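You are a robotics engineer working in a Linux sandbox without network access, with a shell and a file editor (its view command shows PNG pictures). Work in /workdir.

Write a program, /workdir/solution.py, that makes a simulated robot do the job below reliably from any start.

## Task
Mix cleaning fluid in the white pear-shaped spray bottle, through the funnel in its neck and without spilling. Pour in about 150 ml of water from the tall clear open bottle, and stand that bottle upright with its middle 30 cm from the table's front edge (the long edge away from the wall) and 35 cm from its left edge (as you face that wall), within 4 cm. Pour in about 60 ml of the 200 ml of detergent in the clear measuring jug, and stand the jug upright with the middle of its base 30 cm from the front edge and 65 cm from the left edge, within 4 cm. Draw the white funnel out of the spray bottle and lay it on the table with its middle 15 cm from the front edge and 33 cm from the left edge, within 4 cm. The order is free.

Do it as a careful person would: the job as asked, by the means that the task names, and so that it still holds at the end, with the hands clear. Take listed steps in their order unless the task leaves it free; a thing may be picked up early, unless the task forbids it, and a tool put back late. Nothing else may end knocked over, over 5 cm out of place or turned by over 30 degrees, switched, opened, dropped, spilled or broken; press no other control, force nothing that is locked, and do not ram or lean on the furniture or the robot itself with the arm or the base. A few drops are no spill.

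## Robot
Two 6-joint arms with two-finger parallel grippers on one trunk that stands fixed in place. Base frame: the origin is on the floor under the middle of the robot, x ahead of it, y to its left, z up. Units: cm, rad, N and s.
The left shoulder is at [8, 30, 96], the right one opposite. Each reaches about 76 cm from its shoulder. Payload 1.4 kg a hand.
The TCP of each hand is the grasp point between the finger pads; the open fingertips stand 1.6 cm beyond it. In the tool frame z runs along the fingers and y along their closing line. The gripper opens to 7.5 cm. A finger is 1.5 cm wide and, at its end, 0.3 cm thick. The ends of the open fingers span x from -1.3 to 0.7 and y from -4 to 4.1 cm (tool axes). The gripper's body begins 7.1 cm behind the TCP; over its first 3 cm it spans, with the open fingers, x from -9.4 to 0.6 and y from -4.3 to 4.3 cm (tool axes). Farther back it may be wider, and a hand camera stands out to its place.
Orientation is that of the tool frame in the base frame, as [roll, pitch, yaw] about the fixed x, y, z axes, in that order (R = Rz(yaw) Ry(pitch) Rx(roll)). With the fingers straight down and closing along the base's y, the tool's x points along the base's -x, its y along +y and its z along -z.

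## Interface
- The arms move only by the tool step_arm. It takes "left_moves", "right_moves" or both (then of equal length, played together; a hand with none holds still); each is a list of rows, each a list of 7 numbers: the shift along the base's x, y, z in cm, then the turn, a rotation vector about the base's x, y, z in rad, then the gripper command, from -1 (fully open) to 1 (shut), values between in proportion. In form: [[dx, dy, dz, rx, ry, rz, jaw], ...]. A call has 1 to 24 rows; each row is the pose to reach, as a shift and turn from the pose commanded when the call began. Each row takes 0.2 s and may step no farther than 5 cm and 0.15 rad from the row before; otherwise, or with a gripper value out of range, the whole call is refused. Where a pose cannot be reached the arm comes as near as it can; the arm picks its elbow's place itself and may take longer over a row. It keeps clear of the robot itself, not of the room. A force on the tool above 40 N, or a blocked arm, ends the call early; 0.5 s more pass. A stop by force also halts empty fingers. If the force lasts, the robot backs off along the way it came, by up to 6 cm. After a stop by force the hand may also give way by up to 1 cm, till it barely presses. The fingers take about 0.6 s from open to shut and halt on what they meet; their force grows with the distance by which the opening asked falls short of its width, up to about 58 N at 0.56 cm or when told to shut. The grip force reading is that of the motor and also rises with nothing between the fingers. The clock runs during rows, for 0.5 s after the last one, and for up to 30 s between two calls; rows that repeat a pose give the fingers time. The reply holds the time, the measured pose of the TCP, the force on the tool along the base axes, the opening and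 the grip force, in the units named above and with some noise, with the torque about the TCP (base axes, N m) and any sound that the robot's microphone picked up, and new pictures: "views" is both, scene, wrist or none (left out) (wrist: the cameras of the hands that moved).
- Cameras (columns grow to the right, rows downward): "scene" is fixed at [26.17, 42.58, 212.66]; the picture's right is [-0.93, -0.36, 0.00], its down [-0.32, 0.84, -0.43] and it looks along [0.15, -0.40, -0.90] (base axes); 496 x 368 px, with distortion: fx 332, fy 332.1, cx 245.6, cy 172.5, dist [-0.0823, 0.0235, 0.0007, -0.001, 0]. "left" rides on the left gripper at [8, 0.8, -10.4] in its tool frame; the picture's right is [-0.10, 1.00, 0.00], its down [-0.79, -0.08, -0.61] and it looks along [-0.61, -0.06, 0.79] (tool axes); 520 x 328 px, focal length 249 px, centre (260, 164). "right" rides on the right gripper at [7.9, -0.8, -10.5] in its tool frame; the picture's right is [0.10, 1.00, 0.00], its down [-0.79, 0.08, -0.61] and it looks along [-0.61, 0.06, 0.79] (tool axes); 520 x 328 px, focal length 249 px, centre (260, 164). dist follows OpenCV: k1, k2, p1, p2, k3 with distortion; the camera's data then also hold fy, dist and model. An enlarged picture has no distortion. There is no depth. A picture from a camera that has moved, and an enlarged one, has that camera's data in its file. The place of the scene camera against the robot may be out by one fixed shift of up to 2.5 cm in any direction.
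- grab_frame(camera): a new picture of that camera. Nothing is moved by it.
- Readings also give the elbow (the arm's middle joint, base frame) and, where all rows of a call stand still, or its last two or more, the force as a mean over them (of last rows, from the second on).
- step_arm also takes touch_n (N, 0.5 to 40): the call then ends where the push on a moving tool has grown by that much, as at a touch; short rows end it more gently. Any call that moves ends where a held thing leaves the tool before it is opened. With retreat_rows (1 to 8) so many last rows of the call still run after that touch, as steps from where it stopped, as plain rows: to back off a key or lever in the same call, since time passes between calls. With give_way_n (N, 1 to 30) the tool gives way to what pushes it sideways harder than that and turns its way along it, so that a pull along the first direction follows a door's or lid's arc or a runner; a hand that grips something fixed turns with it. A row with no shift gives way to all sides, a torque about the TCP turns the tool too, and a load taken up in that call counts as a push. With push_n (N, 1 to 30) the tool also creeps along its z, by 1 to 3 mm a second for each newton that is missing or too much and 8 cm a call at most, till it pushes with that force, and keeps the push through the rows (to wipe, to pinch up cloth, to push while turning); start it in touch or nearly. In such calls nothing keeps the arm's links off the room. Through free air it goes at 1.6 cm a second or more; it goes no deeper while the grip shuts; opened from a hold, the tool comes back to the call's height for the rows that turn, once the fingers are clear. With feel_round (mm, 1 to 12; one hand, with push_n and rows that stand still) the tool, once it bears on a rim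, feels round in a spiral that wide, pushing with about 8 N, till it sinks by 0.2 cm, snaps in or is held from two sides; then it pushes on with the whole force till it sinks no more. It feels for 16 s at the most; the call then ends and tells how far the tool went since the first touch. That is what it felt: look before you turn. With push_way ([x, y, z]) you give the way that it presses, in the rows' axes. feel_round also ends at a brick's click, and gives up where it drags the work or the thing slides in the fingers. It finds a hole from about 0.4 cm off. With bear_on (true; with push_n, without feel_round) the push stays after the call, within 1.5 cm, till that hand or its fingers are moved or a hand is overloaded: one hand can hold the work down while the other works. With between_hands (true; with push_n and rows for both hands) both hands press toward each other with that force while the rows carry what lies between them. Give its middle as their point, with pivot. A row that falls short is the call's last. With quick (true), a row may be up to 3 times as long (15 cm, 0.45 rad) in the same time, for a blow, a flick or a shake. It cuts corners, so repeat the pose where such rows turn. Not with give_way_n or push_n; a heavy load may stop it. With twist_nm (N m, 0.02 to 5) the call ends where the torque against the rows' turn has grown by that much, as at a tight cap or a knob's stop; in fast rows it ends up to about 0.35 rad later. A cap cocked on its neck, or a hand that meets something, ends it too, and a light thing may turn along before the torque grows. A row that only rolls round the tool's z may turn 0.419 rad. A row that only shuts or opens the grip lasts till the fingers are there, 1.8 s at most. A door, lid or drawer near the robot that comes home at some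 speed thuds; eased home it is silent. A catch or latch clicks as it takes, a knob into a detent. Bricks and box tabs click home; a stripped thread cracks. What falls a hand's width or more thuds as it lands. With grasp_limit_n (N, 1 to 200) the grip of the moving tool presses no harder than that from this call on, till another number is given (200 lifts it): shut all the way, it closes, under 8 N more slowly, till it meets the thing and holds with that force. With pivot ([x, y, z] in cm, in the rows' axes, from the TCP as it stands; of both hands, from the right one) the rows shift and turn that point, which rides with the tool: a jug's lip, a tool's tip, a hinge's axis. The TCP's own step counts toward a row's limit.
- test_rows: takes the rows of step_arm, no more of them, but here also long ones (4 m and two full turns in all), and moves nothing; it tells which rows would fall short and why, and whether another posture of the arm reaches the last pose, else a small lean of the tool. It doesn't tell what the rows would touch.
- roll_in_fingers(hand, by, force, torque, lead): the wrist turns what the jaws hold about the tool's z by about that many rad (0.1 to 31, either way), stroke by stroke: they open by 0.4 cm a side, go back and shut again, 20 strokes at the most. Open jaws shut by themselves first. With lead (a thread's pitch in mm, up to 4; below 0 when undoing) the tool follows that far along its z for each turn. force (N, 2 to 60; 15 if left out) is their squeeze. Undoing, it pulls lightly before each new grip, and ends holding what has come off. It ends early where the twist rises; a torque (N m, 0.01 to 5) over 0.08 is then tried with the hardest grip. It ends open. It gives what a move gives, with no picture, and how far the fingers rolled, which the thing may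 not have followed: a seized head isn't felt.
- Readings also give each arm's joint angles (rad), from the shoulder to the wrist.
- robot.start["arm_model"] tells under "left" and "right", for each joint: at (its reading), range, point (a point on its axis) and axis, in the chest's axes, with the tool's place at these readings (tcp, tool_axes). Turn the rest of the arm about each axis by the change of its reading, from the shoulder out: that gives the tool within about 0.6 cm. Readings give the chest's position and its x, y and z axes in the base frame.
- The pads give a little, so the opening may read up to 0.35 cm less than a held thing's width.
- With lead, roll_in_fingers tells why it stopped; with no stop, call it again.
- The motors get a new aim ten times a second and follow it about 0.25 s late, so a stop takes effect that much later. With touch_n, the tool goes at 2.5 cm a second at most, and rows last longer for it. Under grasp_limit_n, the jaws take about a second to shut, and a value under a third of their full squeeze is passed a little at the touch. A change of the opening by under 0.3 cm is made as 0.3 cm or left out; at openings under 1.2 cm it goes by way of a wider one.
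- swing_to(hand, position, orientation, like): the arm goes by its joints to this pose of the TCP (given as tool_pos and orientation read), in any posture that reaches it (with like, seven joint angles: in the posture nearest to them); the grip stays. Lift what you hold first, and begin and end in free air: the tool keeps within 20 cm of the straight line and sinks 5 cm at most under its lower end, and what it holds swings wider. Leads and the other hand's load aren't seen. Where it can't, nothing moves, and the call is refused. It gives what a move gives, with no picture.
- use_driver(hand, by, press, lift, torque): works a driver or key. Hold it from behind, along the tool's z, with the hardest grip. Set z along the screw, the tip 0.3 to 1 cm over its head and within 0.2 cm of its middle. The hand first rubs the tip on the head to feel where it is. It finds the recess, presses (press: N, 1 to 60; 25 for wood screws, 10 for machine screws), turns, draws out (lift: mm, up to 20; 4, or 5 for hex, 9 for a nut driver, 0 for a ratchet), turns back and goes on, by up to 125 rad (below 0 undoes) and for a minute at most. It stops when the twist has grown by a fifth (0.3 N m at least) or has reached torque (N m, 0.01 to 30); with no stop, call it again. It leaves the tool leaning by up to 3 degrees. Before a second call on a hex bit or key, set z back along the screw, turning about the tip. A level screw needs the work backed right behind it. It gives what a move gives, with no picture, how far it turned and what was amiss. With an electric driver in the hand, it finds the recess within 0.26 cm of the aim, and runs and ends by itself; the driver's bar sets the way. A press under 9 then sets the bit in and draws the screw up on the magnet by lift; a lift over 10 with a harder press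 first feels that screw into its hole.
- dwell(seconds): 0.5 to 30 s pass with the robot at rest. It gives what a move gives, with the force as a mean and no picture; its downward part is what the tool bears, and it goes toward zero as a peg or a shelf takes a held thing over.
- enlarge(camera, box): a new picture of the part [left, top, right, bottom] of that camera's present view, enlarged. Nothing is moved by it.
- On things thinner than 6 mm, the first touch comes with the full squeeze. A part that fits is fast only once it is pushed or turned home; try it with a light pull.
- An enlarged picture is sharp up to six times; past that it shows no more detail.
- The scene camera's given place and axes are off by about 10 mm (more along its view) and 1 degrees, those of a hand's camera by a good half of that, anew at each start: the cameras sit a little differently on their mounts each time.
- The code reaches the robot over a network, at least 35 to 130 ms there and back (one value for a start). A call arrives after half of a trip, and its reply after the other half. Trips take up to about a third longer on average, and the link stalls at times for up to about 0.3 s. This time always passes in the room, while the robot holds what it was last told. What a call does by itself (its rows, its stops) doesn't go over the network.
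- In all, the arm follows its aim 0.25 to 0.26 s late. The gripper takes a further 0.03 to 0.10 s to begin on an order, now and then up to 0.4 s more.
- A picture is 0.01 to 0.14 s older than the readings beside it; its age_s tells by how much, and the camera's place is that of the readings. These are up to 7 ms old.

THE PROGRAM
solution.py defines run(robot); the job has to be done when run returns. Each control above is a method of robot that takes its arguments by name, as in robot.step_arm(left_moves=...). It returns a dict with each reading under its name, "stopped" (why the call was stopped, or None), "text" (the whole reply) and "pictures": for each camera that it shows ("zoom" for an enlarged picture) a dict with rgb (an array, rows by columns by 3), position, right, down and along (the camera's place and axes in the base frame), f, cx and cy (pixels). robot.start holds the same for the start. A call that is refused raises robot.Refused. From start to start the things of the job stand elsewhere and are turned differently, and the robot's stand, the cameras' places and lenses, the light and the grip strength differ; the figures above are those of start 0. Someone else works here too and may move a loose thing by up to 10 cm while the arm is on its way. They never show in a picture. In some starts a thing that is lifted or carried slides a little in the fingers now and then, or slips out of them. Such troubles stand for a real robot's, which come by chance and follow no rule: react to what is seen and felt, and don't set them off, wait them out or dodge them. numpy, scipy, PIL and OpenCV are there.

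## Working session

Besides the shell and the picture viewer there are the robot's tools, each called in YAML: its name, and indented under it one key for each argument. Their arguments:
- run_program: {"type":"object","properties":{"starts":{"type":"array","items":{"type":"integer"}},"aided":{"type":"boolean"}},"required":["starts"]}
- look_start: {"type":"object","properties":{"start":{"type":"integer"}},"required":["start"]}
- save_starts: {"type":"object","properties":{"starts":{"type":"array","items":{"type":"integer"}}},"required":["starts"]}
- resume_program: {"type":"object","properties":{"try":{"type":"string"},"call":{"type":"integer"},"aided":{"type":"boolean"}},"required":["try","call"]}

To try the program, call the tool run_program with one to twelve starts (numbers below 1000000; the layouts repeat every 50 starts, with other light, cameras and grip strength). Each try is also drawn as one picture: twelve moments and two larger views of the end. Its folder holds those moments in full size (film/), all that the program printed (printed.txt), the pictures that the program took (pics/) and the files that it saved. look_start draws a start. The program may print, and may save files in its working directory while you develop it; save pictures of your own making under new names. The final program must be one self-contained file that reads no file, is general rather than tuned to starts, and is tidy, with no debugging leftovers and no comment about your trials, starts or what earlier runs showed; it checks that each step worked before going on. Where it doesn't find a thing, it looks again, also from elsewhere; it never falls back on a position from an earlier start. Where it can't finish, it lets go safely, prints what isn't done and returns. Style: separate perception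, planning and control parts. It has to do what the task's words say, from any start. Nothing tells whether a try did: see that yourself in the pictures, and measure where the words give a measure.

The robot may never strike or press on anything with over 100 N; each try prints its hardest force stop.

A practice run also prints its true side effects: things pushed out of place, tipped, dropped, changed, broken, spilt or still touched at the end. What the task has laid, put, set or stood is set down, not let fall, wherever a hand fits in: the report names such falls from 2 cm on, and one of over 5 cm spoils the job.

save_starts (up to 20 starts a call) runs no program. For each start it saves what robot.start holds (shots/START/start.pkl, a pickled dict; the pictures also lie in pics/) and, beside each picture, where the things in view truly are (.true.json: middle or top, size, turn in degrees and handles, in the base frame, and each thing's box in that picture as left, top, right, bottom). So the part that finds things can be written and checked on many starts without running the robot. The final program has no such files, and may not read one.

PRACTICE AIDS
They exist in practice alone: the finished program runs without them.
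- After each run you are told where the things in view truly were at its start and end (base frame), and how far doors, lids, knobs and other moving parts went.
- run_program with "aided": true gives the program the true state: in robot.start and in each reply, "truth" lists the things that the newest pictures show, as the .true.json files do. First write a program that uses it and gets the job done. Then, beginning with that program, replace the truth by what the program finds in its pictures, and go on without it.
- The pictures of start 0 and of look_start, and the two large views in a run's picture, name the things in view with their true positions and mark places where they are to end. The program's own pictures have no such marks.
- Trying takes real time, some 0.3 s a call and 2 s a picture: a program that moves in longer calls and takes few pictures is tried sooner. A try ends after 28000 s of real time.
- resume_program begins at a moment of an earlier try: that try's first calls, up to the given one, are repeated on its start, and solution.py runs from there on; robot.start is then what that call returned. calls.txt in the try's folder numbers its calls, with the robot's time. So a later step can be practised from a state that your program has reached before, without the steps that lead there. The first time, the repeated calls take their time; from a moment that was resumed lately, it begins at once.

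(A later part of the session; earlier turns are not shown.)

```bash
cd /workdir && cat > dev/lst.py <<'E'
import pickle, json, numpy as np, sys, os
for s in sorted(map(int,os.listdir('shots'))):
    d=pickle.load(open(f'shots/{s}/start.pkl','rb'))
    t={}
    for c in ('left','right','scene'):
        t.update({x['name']:x for x in json.load(open(f'shots/{s}/pics/000_{c}.true.json'))['things']})
    tb=[v for k,v in t.items() if 'table' in k][0]
    f=lambda n:"(%5.1f,%5.1f)%5d"%(*t[n]['centre'][:2],t[n]['yaw'])
    j=t['measuring jug']; a=np.radians(j['yaw'])
    print('%2d'%s,tb['name'][:5],tb['top'],tb['size'],tb['yaw'],'W',f('water bottle')[:13],'S',f('spray bottle'),'J',f('measuring jug'),'cam',d['pictures']['scene']['position'].round().astype(int), [k for k in t if not k.startswith('spray') and k not in ('water bottle','funnel','measuring jug','brown table')], set(str(t[k]['size']) for k in ('water bottle','funnel','measuring jug','spray bottle'))-{'[5.8, 5.8, 22.9]','[10.8, 10.8, 16.5]','[17.3, 12.0, 14.5]','[11.5, 9.6, 9.7]'} or '')
E
python3 dev/lst.py
cat > dev/mont.py <<'E'
import sys, pickle, numpy as np, cv2
ss=list(map(int,sys.argv[2:]))
ims=[]
for s in ss:
    im=pickle.load(open(f'shots/{s}/start.pkl','rb'))['pictures']['scene']['rgb'][:,:,::-1].copy()
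    cv2.putText(im,str(s),(5,20),0,0.7,(0,255,255),2); ims.append(im)
while len(ims)%4: ims.append(ims[0]*0)
cv2.imwrite(sys.argv[1],np.vstack([np.hstack(ims[i:i+4]) for i in range(0,len(ims),4)]))
E
python3 dev/mont.py dev/m.png 0 1 2 3 4 5 6 7 8 9 10 11
```

```text
 0 brown [74.5, -15.0, 92.0] [116.0, 77.0] -90.0 W ( 56.7, 21.1) S ( 56.2, -2.4)   94 J ( 51.1,-31.1)  -97 cam [ 26  43 213] [] 
 1 brown [74.5, -15.0, 92.0] [116.0, 77.0] -90.0 W ( 53.9, 24.0) S ( 55.0, -1.5)   12 J ( 56.3,-32.2)   80 cam [  60 -111  187] [] 
 2 brown [74.5, -15.0, 92.0] [116.0, 77.0] -90.0 W ( 57.8, 16.1) S ( 59.6, -2.3)  -82 J ( 51.4,-32.3)  171 cam [  70 -116  181] [] 
 3 brown [74.5, -15.0, 92.0] [116.0, 77.0] -90.0 W ( 58.5, 21.9) S ( 55.9, -1.1)   -8 J ( 53.3,-24.6)   68 cam [  70 -109  190] [] 
 4 brown [74.5, -15.0, 92.0] [116.0, 77.0] -90.0 W ( 55.0, 19.2) S ( 55.0, -1.9)   -1 J ( 52.8,-36.6)   96 cam [ 85  53 214] [] 
 5 brown [69.5, -15.0, 92.0] [116.0, 77.0] -90.0 W ( 47.1, 12.0) S ( 45.5, -2.4)  -10 J ( 51.9,-22.2)    8 cam [  6  52 197] [] 
 6 brown [74.5, -25.0, 92.0] [116.0, 77.0] -90.0 W ( 54.6, 15.3) S ( 57.2,-12.5)  179 J ( 48.8,-30.8)  -48 cam [ 73  58 203] [] 
 7 brown [74.5, -15.0, 92.0] [116.0, 77.0] -90.0 W ( 54.2, 15.6) S ( 57.0, -3.7)  -98 J ( 52.6,-32.2)   88 cam [  65 -111  187] [] 
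 8 brown [74.5, -15.0, 92.0] [116.0, 77.0] -90.0 W ( 53.8, 10.2) S ( 55.0, -4.0)  -90 J ( 53.8,-31.5) -172 cam [ -4  68 225] [] 
 9 brown [69.5, -10.0, 92.0] [116.0, 77.0] -90.0 W ( 52.7, 25.0) S ( 50.0,  1.0)  -90 J ( 38.2,-22.1)   83 cam [  64 -112  181] [] 
10 brown [69.5, -10.0, 92.0] [116.0, 77.0] -90.0 W ( 48.4, 23.6) S ( 50.0,  1.0)  -90 J ( 42.9,-17.2)  175 cam [ 28 -71 213] [] 
11 brown [74.5, -35.0, 92.0] [116.0, 77.0] -90.0 W ( 55.4,  1.9) S ( 56.5,-21.8)   -2 J ( 48.8,-40.2)    8 cam [ 55  54 204] [] 
12 brown [74.5, -15.0, 92.0] [116.0, 77.0] -90.0 W ( 54.9, 25.0) S ( 54.2, -1.9) -169 J ( 56.8,-20.6)    7 cam [  6 -77 197] [] 
13 brown [74.5, -15.0, 92.0] [116.0, 77.0] -90.0 W ( 52.7,  8.6) S ( 55.0, -4.0)  -90 J ( 56.0,-26.4)   98 cam [101  45 215] [] 
14 brown [69.5, -10.0, 92.0] [116.0, 77.0] -90.0 W ( 53.6, 26.5) S ( 52.6,  1.1)   -3 J ( 49.7,-23.5) -173 cam [ 77  92 231] [] 
15 brown [74.5, -25.0, 92.0] [116.0, 77.0] -90.0 W ( 56.1, -3.0) S ( 55.0,-14.0)  -90 J ( 47.8,-44.2)  -84 cam [100  49 205] [] 
16 brown [74.5, -15.0, 92.0] [116.0, 77.0] -90.0 W ( 51.7, 11.4) S ( 52.7, -0.5)    4 J ( 57.0,-21.9)   -5 cam [ 58  55 213] [] 
17 brown [69.5, -15.0, 92.0] [116.0, 77.0] -90.0 W ( 53.1, 23.5) S ( 49.9, -2.1)  -96 J ( 36.8,-23.0)  -69 cam [ 45  67 206] [] 
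18 brown [74.5, -15.0, 92.0] [116.0, 77.0] -90.0 W ( 58.3, 17.9) S ( 55.0, -4.0)  -90 J ( 41.1,-19.0)   90 cam [  62 -121  175] [] 
19 brown [74.5, -15.0, 92.0] [116.0, 77.0] -90.0 W ( 55.0, 14.0) S ( 55.0, -0.5)  -91 J ( 43.1,-21.3)  -83 cam [  9 -71 208] [] 
20 brown [69.5, -15.0, 92.0] [116.0, 77.0] -90.0 W ( 46.1, 24.7) S ( 50.0, -2.5) -180 J ( 57.0,-28.8)  177 cam [ 51  65 205] [] 
21 brown [74.5, -15.0, 92.0] [116.0, 77.0] -90.0 W ( 55.9, 24.3) S ( 56.7, -2.9)   97 J ( 46.0,-26.7) -179 cam [  71 -106  194] [] 
22 brown [74.5, -20.0, 92.0] [116.0, 77.0] -90.0 W ( 55.5, 16.1) S ( 55.0, -9.0)  -90 J ( 50.0,-35.6)  172 cam [ 99  52 207] [] 
23 brown [74.5, -15.0, 92.0] [116.0, 77.0] -90.0 W ( 53.7, 17.1) S ( 55.0, -4.0)  -90 J ( 48.5,-28.0)   -9 cam [  49 -113  183] [] 
24 brown [74.5, -15.0, 92.0] [116.0, 77.0] -90.0 W ( 54.2, 19.2) S ( 52.6, -2.1)  172 J ( 57.8,-27.8)  -98 cam [ 19  62 194] [] 
25 brown [74.5, -15.0, 92.0] [116.0, 77.0] -90.0 W ( 57.5, 22.3) S ( 59.1, -2.4)    0 J ( 51.7,-28.5)  -81 cam [ 26  46 210] [] 
26 brown [69.5, -20.0, 92.0] [116.0, 77.0] -90.0 W ( 47.1, 20.6) S ( 49.2, -6.2)   90 J ( 43.4,-28.4) -173 cam [ 65  65 201] [] 
27 brown [74.5, -15.0, 92.0] [116.0, 77.0] -90.0 W ( 58.6, 22.0) S ( 57.4, -4.5)  -89 J ( 42.8,-22.1) -178 cam [ 80 -90 211] [] 
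28 brown [74.5, -15.0, 92.0] [116.0, 77.0] -90.0 W ( 53.5, 12.5) S ( 55.0, -4.0)  -90 J ( 45.5,-30.6) -175 cam [ 85  58 210] [] 
29 brown [69.5, -10.0, 92.0] [116.0, 77.0] -90.0 W ( 51.6, 19.3) S ( 50.0,  1.0)  -90 J ( 42.7,-15.0)  174 cam [ 63  64 210] [] 
30 brown [69.5, -20.0, 92.0] [116.0, 77.0] -90.0 W ( 51.2, 11.1) S ( 50.0, -9.0)  -90 J ( 45.3,-26.0)   -1 cam [  47 -117  183] [] 
31 brown [74.5, -15.0, 92.0] [116.0, 77.0] -90.0 W ( 50.9, 18.9) S ( 53.1, -2.1)   97 J ( 55.1,-24.2)  -86 cam [ 36  47 214] [] 
32 brown [74.5, -15.0, 92.0] [116.0, 77.0] -90.0 W ( 54.7, 25.1) S ( 56.8, -1.5)  -93 J ( 49.3,-24.8)   88 cam [ 66 -88 211] [] 
33 brown [69.5, -10.0, 92.0] [116.0, 77.0] -90.0 W ( 51.5, 22.6) S ( 49.2,  2.3) -103 J ( 41.3,-21.0)   85 cam [ 18 -70 211] [] 
34 brown [74.5, -15.0, 92.0] [116.0, 77.0] -90.0 W ( 57.7, 25.0) S ( 55.0, -4.0)  -90 J ( 54.9,-27.4)   90 cam [ 45 -93 204] [] 
35 brown [74.5, -15.0, 92.0] [116.0, 77.0] -90.0 W ( 57.2, 21.0) S ( 58.4, -1.5)  176 J ( 48.3,-24.5)  173 cam [  64 -113  185] [] 
36 brown [74.5, -15.0, 92.0] [116.0, 77.0] -90.0 W ( 52.8, 17.1) S ( 55.0, -4.0)  -90 J ( 44.8,-25.4)    8 cam [ 38 -95 203] [] 
37 brown [74.5, -15.0, 92.0] [116.0, 77.0] -90.0 W ( 52.9, 23.4) S ( 54.5, -2.6)  -91 J ( 47.4,-24.6)  -20 cam [  7  48 200] [] 
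38 brown [69.5, -10.0, 92.0] [116.0, 77.0] -90.0 W ( 52.0, 20.1) S ( 50.0,  1.0)  -90 J ( 41.0,-19.7) -173 cam [ 45  88 184] [] 
39 brown [74.5, -15.0, 92.0] [116.0, 77.0] -90.0 W ( 55.7, 17.0) S ( 53.5, -2.4)   94 J ( 52.3,-31.1)   -5 cam [  8  53 194] [] 
```

View /workdir/dev/m.png

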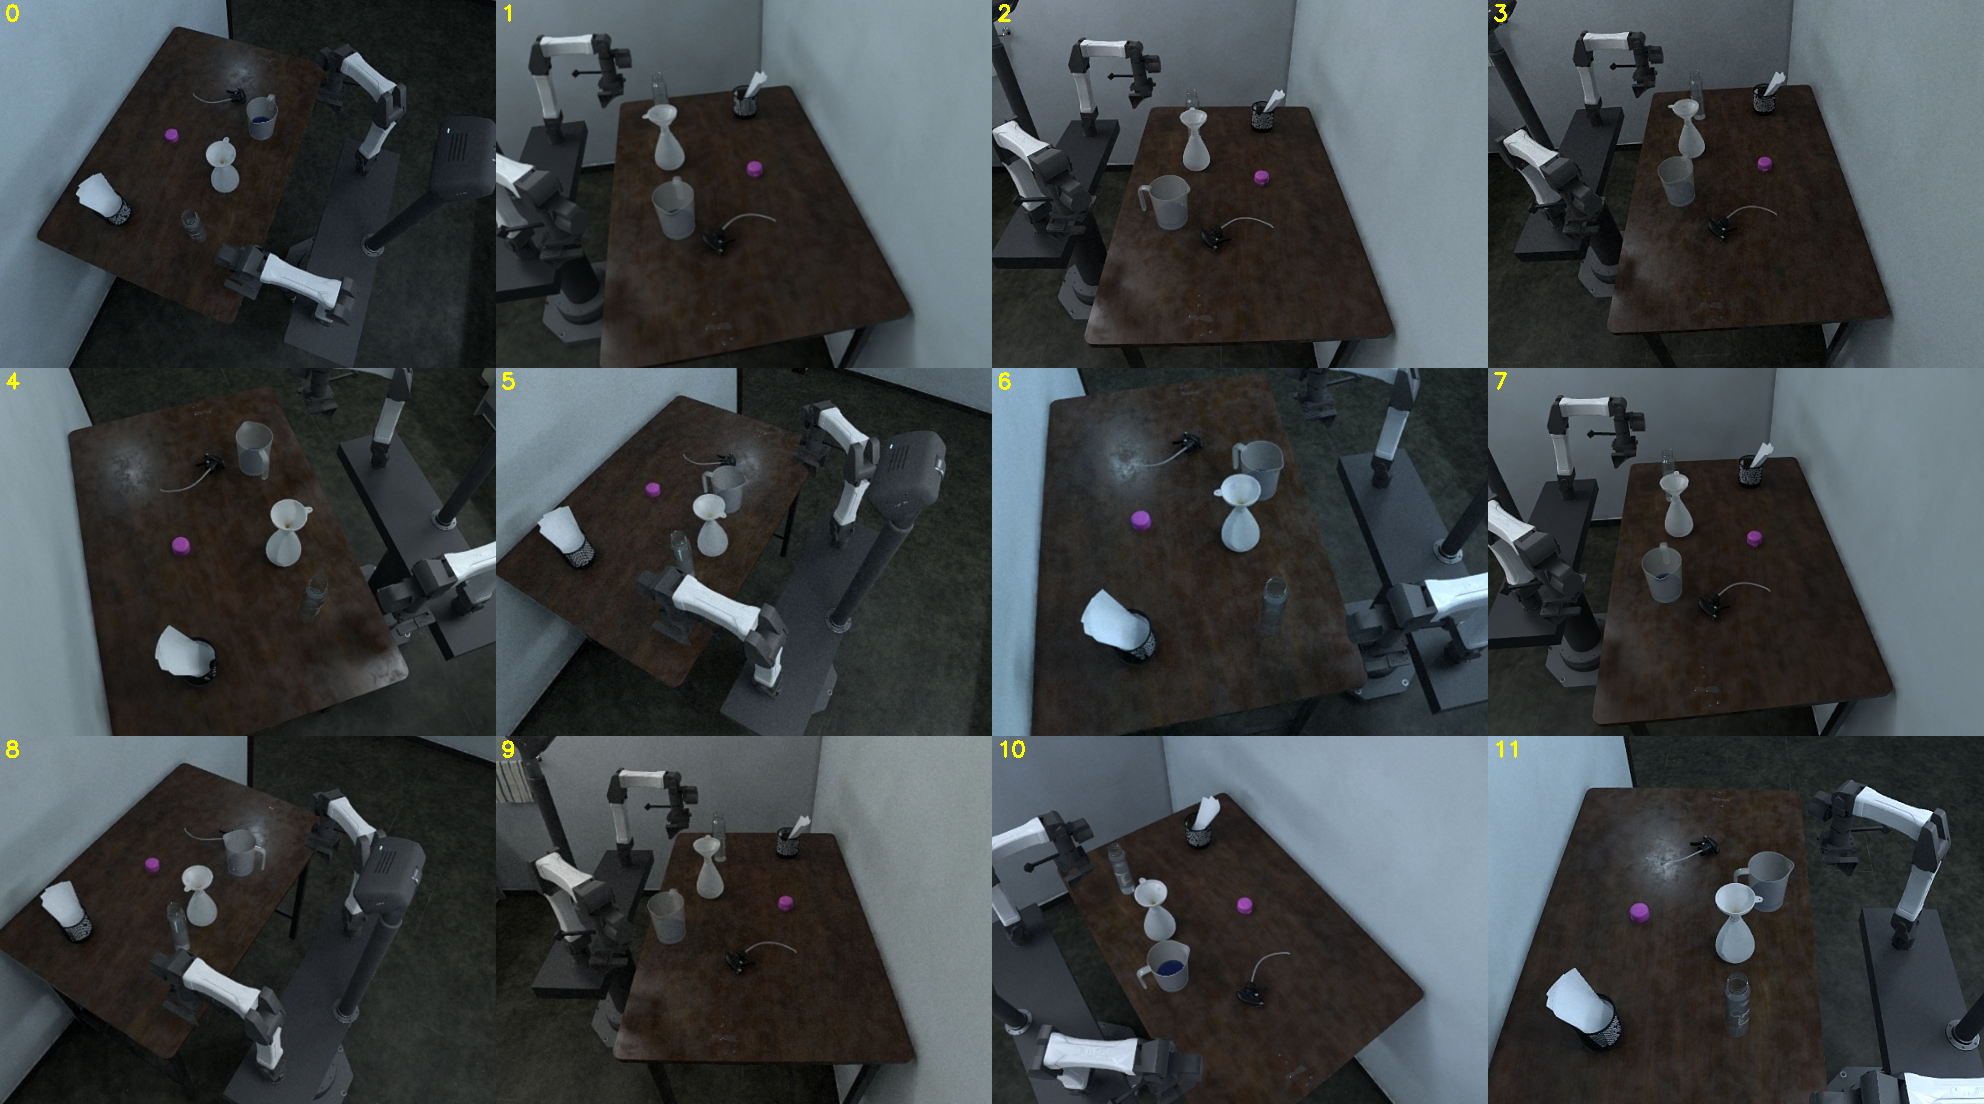

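```bash
cd /workdir && cat > solution.py <<'E'
import numpy as np, os, sys, time, pickle
def run(robot):
    print(os.getcwd(), os.path.exists('/workdir/dev/lst.py'), [m for m in dir(robot) if not m.startswith('_')], os.cpu_count())
    tr=robot.start['truth']
    print(type(tr), str(tr)[:600])
    p=robot.start['pictures']['scene']
    def px(P):
        d=np.array(P)-p['position']; z=d@p['along']
        return p['cx']+p['f']*(d@p['right'])/z, p['cy']+p['f']*(d@p['down'])/z, z
    things=tr if isinstance(tr,list) else tr.get('things',[])
    pts=[t['centre'] for t in things if t['name'] in('water bottle','measuring jug','funnel')]
    pts.append(np.array(robot.start['left_tool_pos'])+[0,0,10])
    for c in pts:
        u,v,z=px(c); h=p['f']*16/z
        t=time.time()
        r=robot.enlarge(camera='scene',box=[int(u-h),int(v-h),int(u+h),int(v+h)])
        q=r['pictures']['zoom']
        print([int(u-h),int(v-h),int(u+h),int(v+h)],time.time()-t,r['text'],{k:(v.shape if k=='rgb' else v) for k,v in q.items()}, list(r))
    r=robot.dwell(seconds=0.5); print(r['text'])
    print(robot.test_rows(left_moves=[[0,0,15,0,-1.57,0,-1]])['text'])
E
```

```text
(no output)
```

run_program:
  starts: [10]
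  aided: true

```text
start 10: the program ran to its end; ended at 2 s after 6 calls; force stops 0; side effects: none; picture: runs/003_start10/film.png
truly, at the start (base frame, cm): water bottle middle [48.4, 23.6, 103.4], turned -21.0 degrees; spray bottle middle [50.0, 1.0, 100.2], turned -90.0 degrees; brown table top [69.5, -10.0, 92.0], turned -90.0 degrees; measuring jug middle [42.9, -17.2, 99.2], turned 175.0 degrees; funnel middle [50.0, 1.9, 109.4], turned -90.0 degrees; spray head middle [60.3, -37.0, 93.5], turned to -0.0 degrees (shut 0.0, open 360.0); spray nozzle middle [62.7, -41.2, 93.0], turned to 90.0 degrees (shut 0.0, open 180.0); spray head collar middle [63.1, -34.6, 93.8], turned 130.0 degrees; spray head trigger middle [64.6, -38.3, 93.4], turned to -0.0 degrees (shut 0.0, open 20.0)
truly, at the end (base frame, cm): water bottle middle [48.4, 23.6, 103.4], turned -21.0 degrees; spray bottle middle [50.0, 1.0, 100.2], turned -90.0 degrees; brown table top [69.5, -10.0, 92.0], turned -90.0 degrees; measuring jug middle [42.9, -17.2, 99.2], turned 175.0 degrees; funnel middle [50.0, 1.9, 109.4], turned -90.0 degrees; spray head middle [60.3, -37.0, 93.5], turned to -0.0 degrees (shut 0.0, open 360.0); spray nozzle middle [62.7, -41.2, 93.0], turned to 90.0 degrees (shut 0.0, open 180.0); spray head collar middle [63.1, -34.6, 93.8], turned 130.0 degrees; spray head trigger middle [64.6, -38.3, 93.4], turned to -0.0 degrees (shut 0.0, open 20.0)
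truly, parts that move: spray head turns from 0 (shut) to 360 (open) degrees: -0 at the start, -0 to -0 on the way, -0 at the end; spray nozzle turns from 0 (shut) to 180 (open) degrees: 90 at the start, 90 to 90 on the way, 90 at the end; spray head trigger turns from 0 (shut) to 20 (open) degrees: -0 at the start, -0 to -0 on the way, -0 at the end
 1.1070349216461182 4.09 times; it has an f, cx and cy of its own {'position': array([ 27.59, -70.83, 213.11]), 'right': array([ 0.8138, -0.5812,  0.    ]), 'down': array([-0.4808, -0.6733, -0.5616]), 'along': array([ 0.3264,  0.4571, -0.8274]), 'f': 1599.4, 'cx': 686.3, 'cy': 325.6, 'age_s': 0.098, 'rgb': (369, 496, 3)} ['stopped', 'text', '4.09 times; it has an f, cx and cy of its own', 'truth', 'pictures']
[135, 186, 237, 287] 0.5418241024017334 3.60 times; it has an f, cx and cy of its own {'position': array([ 27.59, -70.83, 213.11]), 'right': array([ 0.8138, -0.5812,  0.    ]), 'down': array([-0.4808, -0.6733, -0.5616]), 'along': array([ 0.3264,  0.4571, -0.8274]), 'f': 1410.6, 'cx': 465.1, 'cy': -48.7, 'age_s': 0.065, 'rgb': (369, 496, 3)} ['stopped', 'text', '3.60 times; it has an f, cx and cy of its own', 'truth', 'pictures']
[121, 118, 220, 217] 0.5206425189971924 3.69 times; it has an f, cx and cy of its own {'position': array([ 27.59, -70.83, 213.11]), 'right': array([ 0.8138, -0.5812,  0.    ]), 'down': array([-0.4808, -0.6733, -0.5616]), 'along': array([ 0.3264,  0.4571, -0.8274]), 'f': 1444.4, 'cx': 527.2, 'cy': 203.1, 'age_s': 0.098, 'rgb': (369, 496, 3)} ['stopped', 'text', '3.69 times; it has an f, cx and cy of its own', 'truth', 'pictures']
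[28, 84, 124, 180] 0.556943416595459 3.74 times; it has an f, cx and cy of its own {'position': array([ 27.59, -70.83, 213.11]), 'right': array([ 0.8138, -0.5812,  0.    ]), 'down': array([-0.4808, -0.6733, -0.5616]), 'along': array([ 0.3264,  0.4571, -0.8274]), 'f': 1464.0, 'cx': 895.2, 'cy': 340.5, 'age_s': 0.065, 'rgb': (369, 496, 3)} ['stopped', 'text', '3.74 times; it has an f, cx and cy of its own', 'truth', 'pictures']
t: 1.5
left_tool_pos: [30.67, 30.02, 103.29]
left_orientation: [-3.135, 0.005, 3.14]
left_ft_force: [0.1, 1.1, 0.2]
left_mean force: [0.12, 0.24, 0.02]
left_moment: [0.03, -0.01, -0.01]
left_gripper_width: 7.49
left_grip_force: 0.1
left_joint angles: [-0.003, 0.084, 0.0, 1.525, 1.527, 1.564, -0.005]
left_elbow: [10.19, 30.0, 122.31]
right_tool_pos: [23.69, -46.25, 103.45]
right_orientation: [-3.135, 0.0, 3.138]
right_ft_force: [0.5, -0.1, 0.4]
right_mean force: [0.15, 0.15, 0.17]
right_moment: [0.03, 0.01, 0.02]
right_gripper_width: 7.49
right_grip_force: 0.1
right_joint angles: [-0.63, 0.024, 0.0, 1.585, 1.529, 1.576, -0.627]
right_elbow: [8.11, -31.5, 122.4]
chest position: [0.01, -0.0, 95.99]
chest axes: [[1.0, 0.0, 0.0], [0.0, 1.0, 0.0], [0.0, 0.0, 1.0]]
every row is in reach
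```

```bash
cd /workdir && ls -R runs/003_start10 | head -40; head -c 700 runs/003_start10/printed.txt; cat runs/003_start10/calls.txt; cat > dev/tile.py <<'E'
import sys, cv2, numpy as np
out=sys.argv[1]; n=int(sys.argv[2]); fs=sys.argv[3:]
ims=[cv2.imread(f) for f in fs]
H=max(i.shape[0] for i in ims); W=max(i.shape[1] for i in ims)
T=[]
for f,i in zip(fs,ims):
    t=np.zeros((H,W,3),np.uint8); t[:i.shape[0],:i.shape[1]]=i
    cv2.putText(t,f.split('/')[-1][:-4],(4,14),0,0.45,(0,255,255),1); T.append(t)
while len(T)%n: T.append(T[0]*0)
cv2.imwrite(out,np.vstack([np.hstack(T[i:i+n]) for i in range(0,len(T),n)]))
E
python3 dev/tile.py dev/m.png 2 runs/003_start10/pics/*zoom*.png
```

```text
runs/003_start10:
calls.txt
film
film.png
pics
printed.txt
solution.py

runs/003_start10/film:
00_0s.png
01_0s.png
02_0s.png
03_0s.png
04_0s.png
05_0s.png
06_2s.png
07_2s.png
08_2s.png
09_2s.png
10_2s.png
11_2s.png

runs/003_start10/pics:
000_left.json
000_left.png
000_right.json
000_right.png
000_scene.json
000_scene.png
001_zoom.json
001_zoom.png
002_zoom.json
002_zoom.png
003_zoom.json
003_zoom.png
004_zoom.json
004_zoom.png
/workdir/runs/003_start10 True ['Refused', 'start'] 2
<class 'list'> [{'name': 'water bottle', 'centre': [48.4, 23.6, 103.4], 'size': [5.8, 5.8, 22.9], 'yaw': -21.0, 'tilt': 0, 'foot_top_z': [92.0, 114.9]}, {'name': 'spray bottle', 'centre': [50.0, 1.0, 100.2], 'size': [10.8, 10.8, 16.5], 'yaw': -90.0, 'tilt': 0, 'foot_top_z': [92.0, 108.5]}, {'name': 'brown table', 'top': [69.5, -10.0, 92.0], 'size': [116.0, 77.0], 'yaw': -90.0}, {'name': 'measuring jug', 'centre': [42.9, -17.2, 99.2], 'size': [17.3, 12.0, 14.5], 'yaw': 175.0, 'tilt': 0, 'foot_top_z': [92.0, 106.5], 'handles': [[34.9, -16.4, 100.0]]}, {'name': 'funnel', 'centre': [50.0, 1.9, 109.4], 'size':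 [1
[95, 94, 184, 183] 1.1070349211 0.1 s enlarge
2 0.2 s enlarge
3 0.3 s enlarge
4 0.4 s enlarge
5 1.5 s dwell
6 1.6 s test_rows
```

View /workdir/dev/m.png

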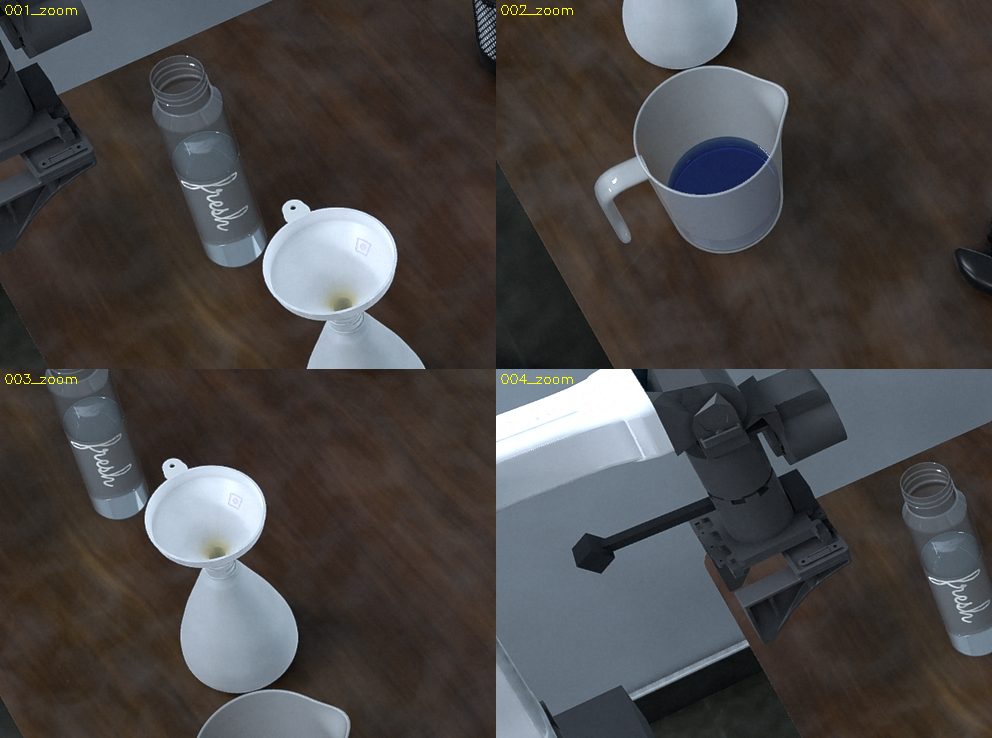

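```bash
cd /workdir && cat > dev/lib.py <<'E'
import numpy as np, pickle
from scipy.spatial.transform import Rotation as Rot
UP=np.array([0,0,1.])
def rv(v): return Rot.from_rotvec(v).as_matrix()
def logR(R): return Rot.from_matrix(R).as_rotvec()
def toolR(az,pitch,roll=0.):
    """az, pitch(down), roll in degrees"""
    a,p=np.radians(az),np.radians(pitch)
    z=np.array([np.cos(a)*np.cos(p),np.sin(a)*np.cos(p),-np.sin(p)]); y=np.array([-np.sin(a),np.cos(a),0])
    return np.c_[np.cross(y,z),y,z]@rv([0,0,np.radians(roll)])
def ik(side,p,R):
    base=np.array([6,30 if side=='left' else -30,96.])
    w=np.array(p)-16.62*R[:,2]-4.4*R[:,0]-base
    az=np.arctan2(w[1],w[0]); e=np.array([np.cos(az),np.sin(az),0]); n=np.array([-e[1],e[0],0])
    z=R[:,2]; q5=np.arcsin(np.clip(z@n,-1,1)); el=np.arctan2(z[2],z@e)
    u=np.cos(el)*e+np.sin(el)*UP; x0=np.cross(n,u)
    q6=np.arctan2(np.cross(x0,R[:,0])@z,x0@R[:,0])
    r=w@e-2-7.4*np.cos(el); h=w[2]-7.4*np.sin(el); d=np.hypot(r,h)
    a,b=26.4,25.23
    c=(d*d-a*a-b*b)/(2*a*b); bend=np.arccos(np.clip(c,-1,1))
    q2=np.arctan2(r,h)-np.arctan2(b*np.sin(bend),a+b*np.cos(bend)); q3=bend+0.24; q4=np.pi/2-q2-q3-el
    m=min(1.536-abs(q4),1.536-abs(q5),2.059-abs(q6),3.054-q3,q2+1.536,(a+b-d)/15)
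    return np.array([az,q2,q3,q4,q5,q6]),m
class Bot:
    def __init__(s,robot):
        s.r=robot; s.last=robot.start; s.jaw={'left':-1.,'right':-1.}; s.log=[]
        s.cmd={h:s.pose(h) for h in('left','right')}
    def pose(s,h):
        return np.array(s.last[h+'_tool_pos']),Rot.from_euler('xyz',s.last[h+'_orientation']).as_matrix()
    def note(s,r):
        if 'left_tool_pos' in r or 'right_tool_pos' in r: s.last={**s.last,**r}
        if r.get('stopped'): print('STOP',r['stopped'])
        return r
    def go(s,h,p,R,jaw=None,v=3.,w=0.1,hold=0,**kw):
        p0,R0=s.cmd[h]; p=np.array(p,float); d=p-p0; t=logR(R@R0.T)
        if jaw is not None: s.jaw[h]=jaw
        n=int(max(1,np.ceil(np.linalg.norm(d)/v),np.ceil(np.linalg.norm(t)/w)))
        return s.path(h,[(p0+d*k/n,rv(t*k/n)@R0) for k in list(range(1,n+1))+[n]*hold],**kw)
    def path(s,h,poses,**kw):
        for i in range(0,len(poses),24):
            p0,R0=s.cmd[h]; ch=poses[i:i+24]
            rows=[[*map(float,p-p0),*map(float,logR(R@R0.T)),float(s.jaw[h])] for p,R in ch]
            r=s.note(s.r.step_arm(**{h+'_moves':rows},**kw)); s.cmd[h]=ch[-1]
            if r.get('stopped'):
                s.cmd[h]=s.pose(h); break
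        return r
    def err(s,h):
        p,R=s.pose(h); return (p-s.cmd[h][0]).round(2),np.degrees(logR(R@s.cmd[h][1].T)).round(2)
    def keep(s,tag,r,cam):
        pic=list(r['pictures'].values())[0]
        s.log.append(dict(tag=tag,cam=cam,pic=pic,truth=r.get('truth'),read={k:v for k,v in s.last.items() if k not in('pictures','truth','text')}))
        return pic
    def frame(s,cam,tag=''):
        return s.keep(tag,s.r.grab_frame(camera=cam),cam)
    def zoom(s,cam,pic,P,half,tag=''):
        d=np.array(P)-pic['position']; z=d@pic['along']
        u,v=pic['cx']+pic['f']*(d@pic['right'])/z,pic['cy']+pic['f']*(d@pic['down'])/z
        H,W=pic['rgb'].shape[:2]; hh=min(pic['f']*half/z,H/2); hw=hh*W/H
        u=np.clip(u,hw,W-hw); v=np.clip(v,hh,H-hh)
        return s.keep(tag,s.r.enlarge(camera=cam,box=[int(u-hw),int(v-hh),int(u+hw),int(v+hh)]),cam)
    def truth(s): return {t['name']:t for t in s.log[-1]['truth']}
    def save(s): pickle.dump(s.log,open('log.pkl','wb'))
E
cat > /tmp/a.py <<'E'
import sys; sys.path.insert(0,'/workdir/dev')
from lib import *
print(ik('left',[30.35,30,103.34],Rot.from_euler('xyz',[3.135,-0.007,3.133]).as_matrix()))
print(ik('right',[23.73,-46.41,103.47],Rot.from_euler('xyz',[-3.128,0.002,3.136]).as_matrix()))
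print('pitch range by z (rows) and r (cols)')
rs=range(20,76,5); print('    ',*['%9d'%r for r in rs])
for z in (94,98,102,106,110,114,120,126,132,140,150):
    o=[]
    for r in rs:
        ok=[p for p in range(-60,120,2) if ik('left',[6+r,30,z],toolR(0,p))[1]>0.03]
        o.append('%4d..%3d'%(min(ok),max(ok)) if ok else '        -')
    print('%4d'%z,*o)
E
python3 /tmp/a.py
```

```text
(array([-0.0051401 ,  0.08310549,  1.52741024,  1.53805412,  0.00661678,
        0.00345254]), np.float64(-0.002054123055642343))
(array([-0.63284768,  0.02370418,  1.58337498,  1.52491614, -0.00983126,
       -0.62728862]), np.float64(0.011083860593910755))
pitch range by z (rows) and r (cols)
            20        25        30        35        40        45        50        55        60        65        70        75
  94   22..116   18..110   14..106    0.. 98    0.. 92   -2.. 84   -6.. 74  -10.. 64  -14.. 52  -20.. 42  -32.. 28  -30.. 12
  98   18..104    8..100    6.. 96   -6.. 92   -6.. 86   -8.. 80  -10.. 70  -14.. 58  -18.. 48  -24.. 38  -36.. 26  -32..  8
 102   12.. 92   -2.. 90   -4.. 88  -12.. 84  -12.. 80  -14.. 74  -16.. 64  -18.. 54  -22.. 44  -28.. 34  -40.. 22  -34..  4
 106    6.. 80  -12.. 80  -12.. 80  -20.. 76  -18.. 72  -18.. 66  -20.. 58  -22.. 48  -26.. 38  -32.. 28  -54.. 16  -36..  0
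 110   -2.. 68  -20.. 70  -24.. 70  -26.. 68  -24.. 66  -24.. 60  -26.. 52  -28.. 42  -32.. 34  -38.. 24  -56.. 12  -36.. -6
 114  -12.. 58  -30.. 62  -36.. 62  -32.. 62  -30.. 58  -30.. 52  -30.. 44  -32.. 36  -36.. 28  -42.. 18  -56..  6  -32..-16
 120  -46.. 46  -48.. 48  -44.. 50  -40.. 50  -38.. 46  -38.. 40  -38.. 32  -40.. 26  -44.. 18  -52..  8  -54.. -6         -
 126  -60.. 34  -56.. 36  -52.. 38  -48.. 36  -46.. 32  -46.. 28  -46.. 22  -50.. 14  -54..  6  -60.. -4  -48..-20         -
 132  -60.. 22  -60.. 24  -58.. 26  -56.. 22  -54.. 18  -54.. 14  -56.. 10  -58..  2  -60.. -6  -60..-18         -         -
 140  -60..  6  -60..  6  -60..  6  -60..  4  -60..  0  -60.. -2  -60.. -8  -60..-16  -60..-26         -         -         -
 150  -60..-18  -60..-18  -60..-18  -60..-20  -60..-22  -60..-28  -60..-34         -         -         -         -         -
```

```bash
cd /workdir && cat > solution.py <<'E'
import sys; sys.path.insert(0,'/workdir/dev')
from lib import *
def run(robot):
    b=Bot(robot)
    T={t['name']:t for t in robot.start['truth']}
    W,S,J=[np.array(T[n]['centre']) for n in('water bottle','spray bottle','measuring jug')]
    b.go('left',[38,25,109],toolR(-8,18),hold=2); print(b.err('left'))
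    p=b.frame('left'); b.zoom('left',p,W,13); b.zoom('left',p,W+[0,0,8],5)
    b.go('left',[38,14,117],toolR(-38,18),hold=2); print(b.err('left'))
    p=b.frame('left'); b.zoom('left',p,S+[0,0,3],13); b.zoom('left',p,S+[0,0,11],5)
    b.go('right',[34,-33,107],toolR(-7,20),hold=2); print(b.err('right'))
    p=b.frame('right'); b.zoom('right',p,J,10); b.zoom('right',p,J+[0,-6,2],6); b.zoom('right',p,J+[0,6,4],5)
    b.go('right',[42,-32,120],toolR(-7,45),hold=2); print(b.err('right'))
    p=b.frame('right'); b.zoom('right',p,J+[0,0,4],10)
    b.save()
E
```

```text
(no output)
```

run_program:
  starts: [0]
  aided: true

```text
start 0: the program ran to its end; ended at 13 s after 16 calls; force stops 0; side effects: none; picture: runs/004_start0/film.png
truly, at the start (base frame, cm): water bottle middle [56.7, 21.1, 103.4], turned -176.0 degrees; spray bottle middle [56.2, -2.4, 100.2], turned 94.0 degrees; brown table top [74.5, -15.0, 92.0], turned -90.0 degrees; measuring jug middle [51.1, -31.1, 99.2], turned -97.0 degrees; funnel middle [56.3, -3.3, 109.4], turned 94.0 degrees; spray head middle [65.3, -42.0, 93.5], turned to -0.0 degrees (shut 0.0, open 360.0)
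truly, at the end (base frame, cm): water bottle middle [56.7, 21.1, 103.4], turned -176.0 degrees; spray bottle middle [56.2, -2.4, 100.2], turned 94.0 degrees; brown table top [74.5, -15.0, 92.0], turned -90.0 degrees; measuring jug middle [51.1, -31.1, 99.2], turned -97.0 degrees; funnel middle [56.3, -3.3, 109.4], turned 94.0 degrees; spray head middle [65.3, -42.0, 93.5], turned to -0.0 degrees (shut 0.0, open 360.0); spray head collar middle [68.1, -39.6, 93.8], turned 130.0 degrees; spray nozzle middle [67.7, -46.2, 93.0], turned to 90.0 degrees (shut 0.0, open 180.0); spray head trigger middle [69.6, -43.3, 93.4], turned to -0.0 degrees (shut 0.0, open 20.0)
truly, parts that move: spray head turns from 0 (shut) to 360 (open) degrees: -0 at the start, -0 to -0 on the way, -0 at the end; spray head trigger turns from 0 (shut) to 20 (open) degrees: -0 at the start, -0 to -0 on the way, -0 at the end; spray nozzle turns from 0 (shut) to 180 (open) degrees: 90 at the start, 90 to 90 on the way, 90 at the end; dip tube turns from 0 (shut) to 60 (open) degrees: -0 at the start, -0 to -0 on the way, -0 at the end
(array([0.04, 0.08, 0.04]), array([-0.35,  0.43,  0.09]))
(array([ 0.01,  0.13, -0.12]), array([-0.01, -0.02,  0.46]))
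(array([-0.18, -0.06,  0.09]), array([0.09, 0.49, 0.06]))
(array([-0.1 , -0.17,  0.15]), array([-0.31, -0.34, -0.06]))
```

```bash
cd /workdir && python3 dev/tile.py dev/m.png 3 $(ls runs/004_start0/pics/*.png | tail -n +4)
```

```text
(no output)
```

View /workdir/dev/m.png

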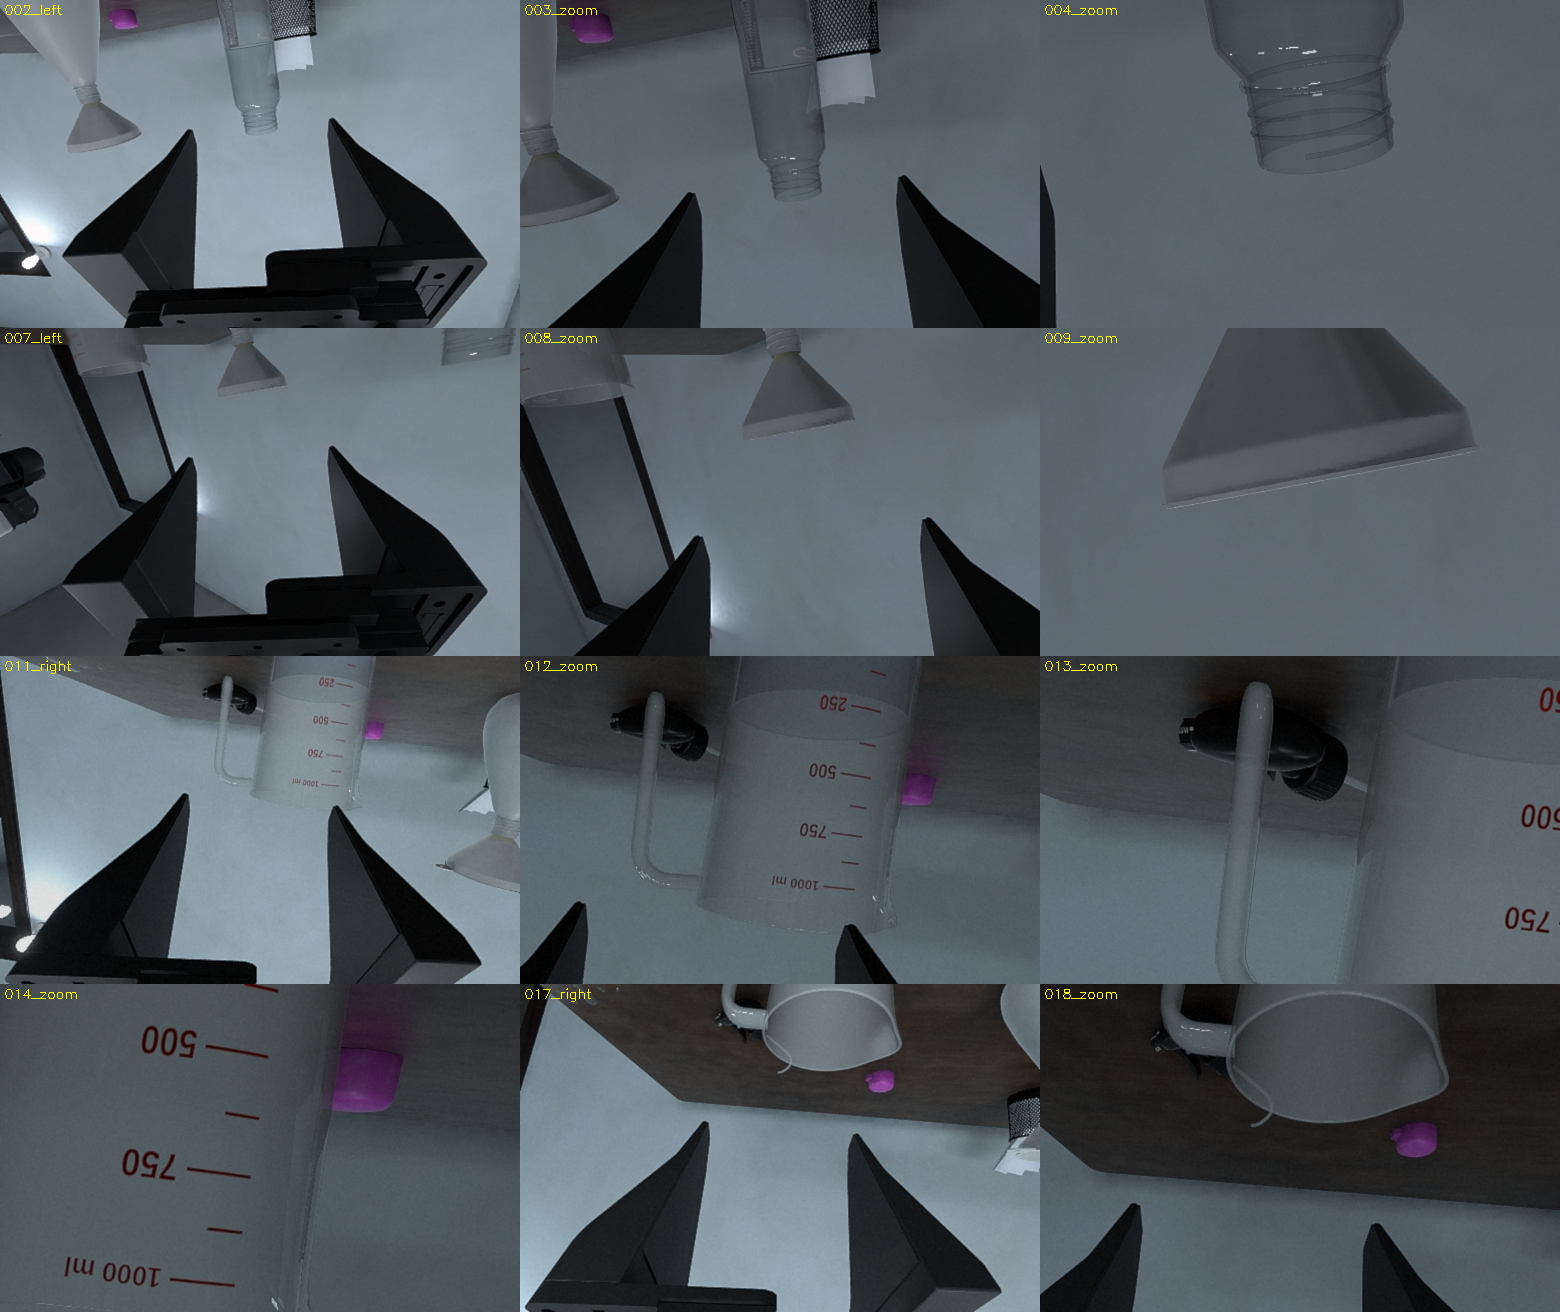

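```bash
cd /workdir && cat > solution.py <<'E'
import sys; sys.path.insert(0,'/workdir/dev')
from lib import *
def run(robot):
    b=Bot(robot)
    T={t['name']:t for t in robot.start['truth']}
    W,S,J=[np.array(T[n]['centre']) for n in('water bottle','spray bottle','measuring jug')]
    sc=robot.start['pictures']['scene']
    az=np.degrees(np.arctan2(W[1]-30,W[0]-6)); R=toolR(az,0)
    G=np.array([W[0],W[1],104.5])+0.7*R[:,2]
    b.go('left',G-14*R[:,2]+[0,0,2],toolR(az,10),hold=1)
    b.go('left',G-7*R[:,2],R,hold=2); print(b.err('left')); b.frame('left')
    b.go('left',G,R,v=1.5,hold=2); print(b.err('left')); b.frame('left')
    r=b.go('left',G,R,jaw=1.,hold=3); print(r['text']); b.frame('left'); print(b.truth()['water bottle'])
    b.go('left',G+[0,0,4],R,v=1,hold=2); print(b.err('left')); b.frame('left'); print(b.truth()['water bottle'],b.pose('left')[0])
    b.go('right',[32,-22,118],toolR(35,10))
    F=np.array([S[0],S[1],114.3])
    az=np.degrees(np.arctan2(F[1]+10-30,F[0]-6))
    lip=np.array([-10.4,-2.0,-0.7])
    def pose(t,h=3.5):
        R=toolR(az,0,t); side=toolR(az,0)[:,1]
        back=1.5+np.interp(t,[0,40,65],[10,5,0])
        return F+side*back+[0,0,h]-R@lip,R
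    b.go('left',*pose(0),v=2)
    for t0,t1 in((0,45),(45,65),(65,72),(72,76),(76,80),(80,83),(83,86),(86,88)):
        n=int(np.ceil((t1-t0)/(4 if t1<=65 else 0.5)))
        r=b.path('left',[pose(t) for t in np.linspace(t0,t1,n+1)[1:]])
        b.frame('left',t1); print(t1,b.err('left'),r['left_ft_force'],r['left_moment'],[k for k in r if 'sound' in k or 'hear' in k],b.truth()['water bottle'],b.pose('left')[0])
        if t1 in(76,83,86,88):
            p=b.frame('right'); b.zoom('right',p,F+[0,4,3],10); b.zoom('scene',sc,F+[0,4,3],14)
    b.path('left',[pose(t) for t in np.linspace(88,0,24)])
    b.frame('left')
    b.go('left',G+[0,0,3],R,v=2); b.go('left',G,R,v=0.5); b.go('left',G,R,jaw=-1.,hold=3); b.go('left',G-10*R[:,2],R); b.frame('left')
    b.save()
E
cat > dev/last.sh <<'E'
ls -d /workdir/runs/*/ | tail -n ${1:-1}
E
```

```text
(no output)
```

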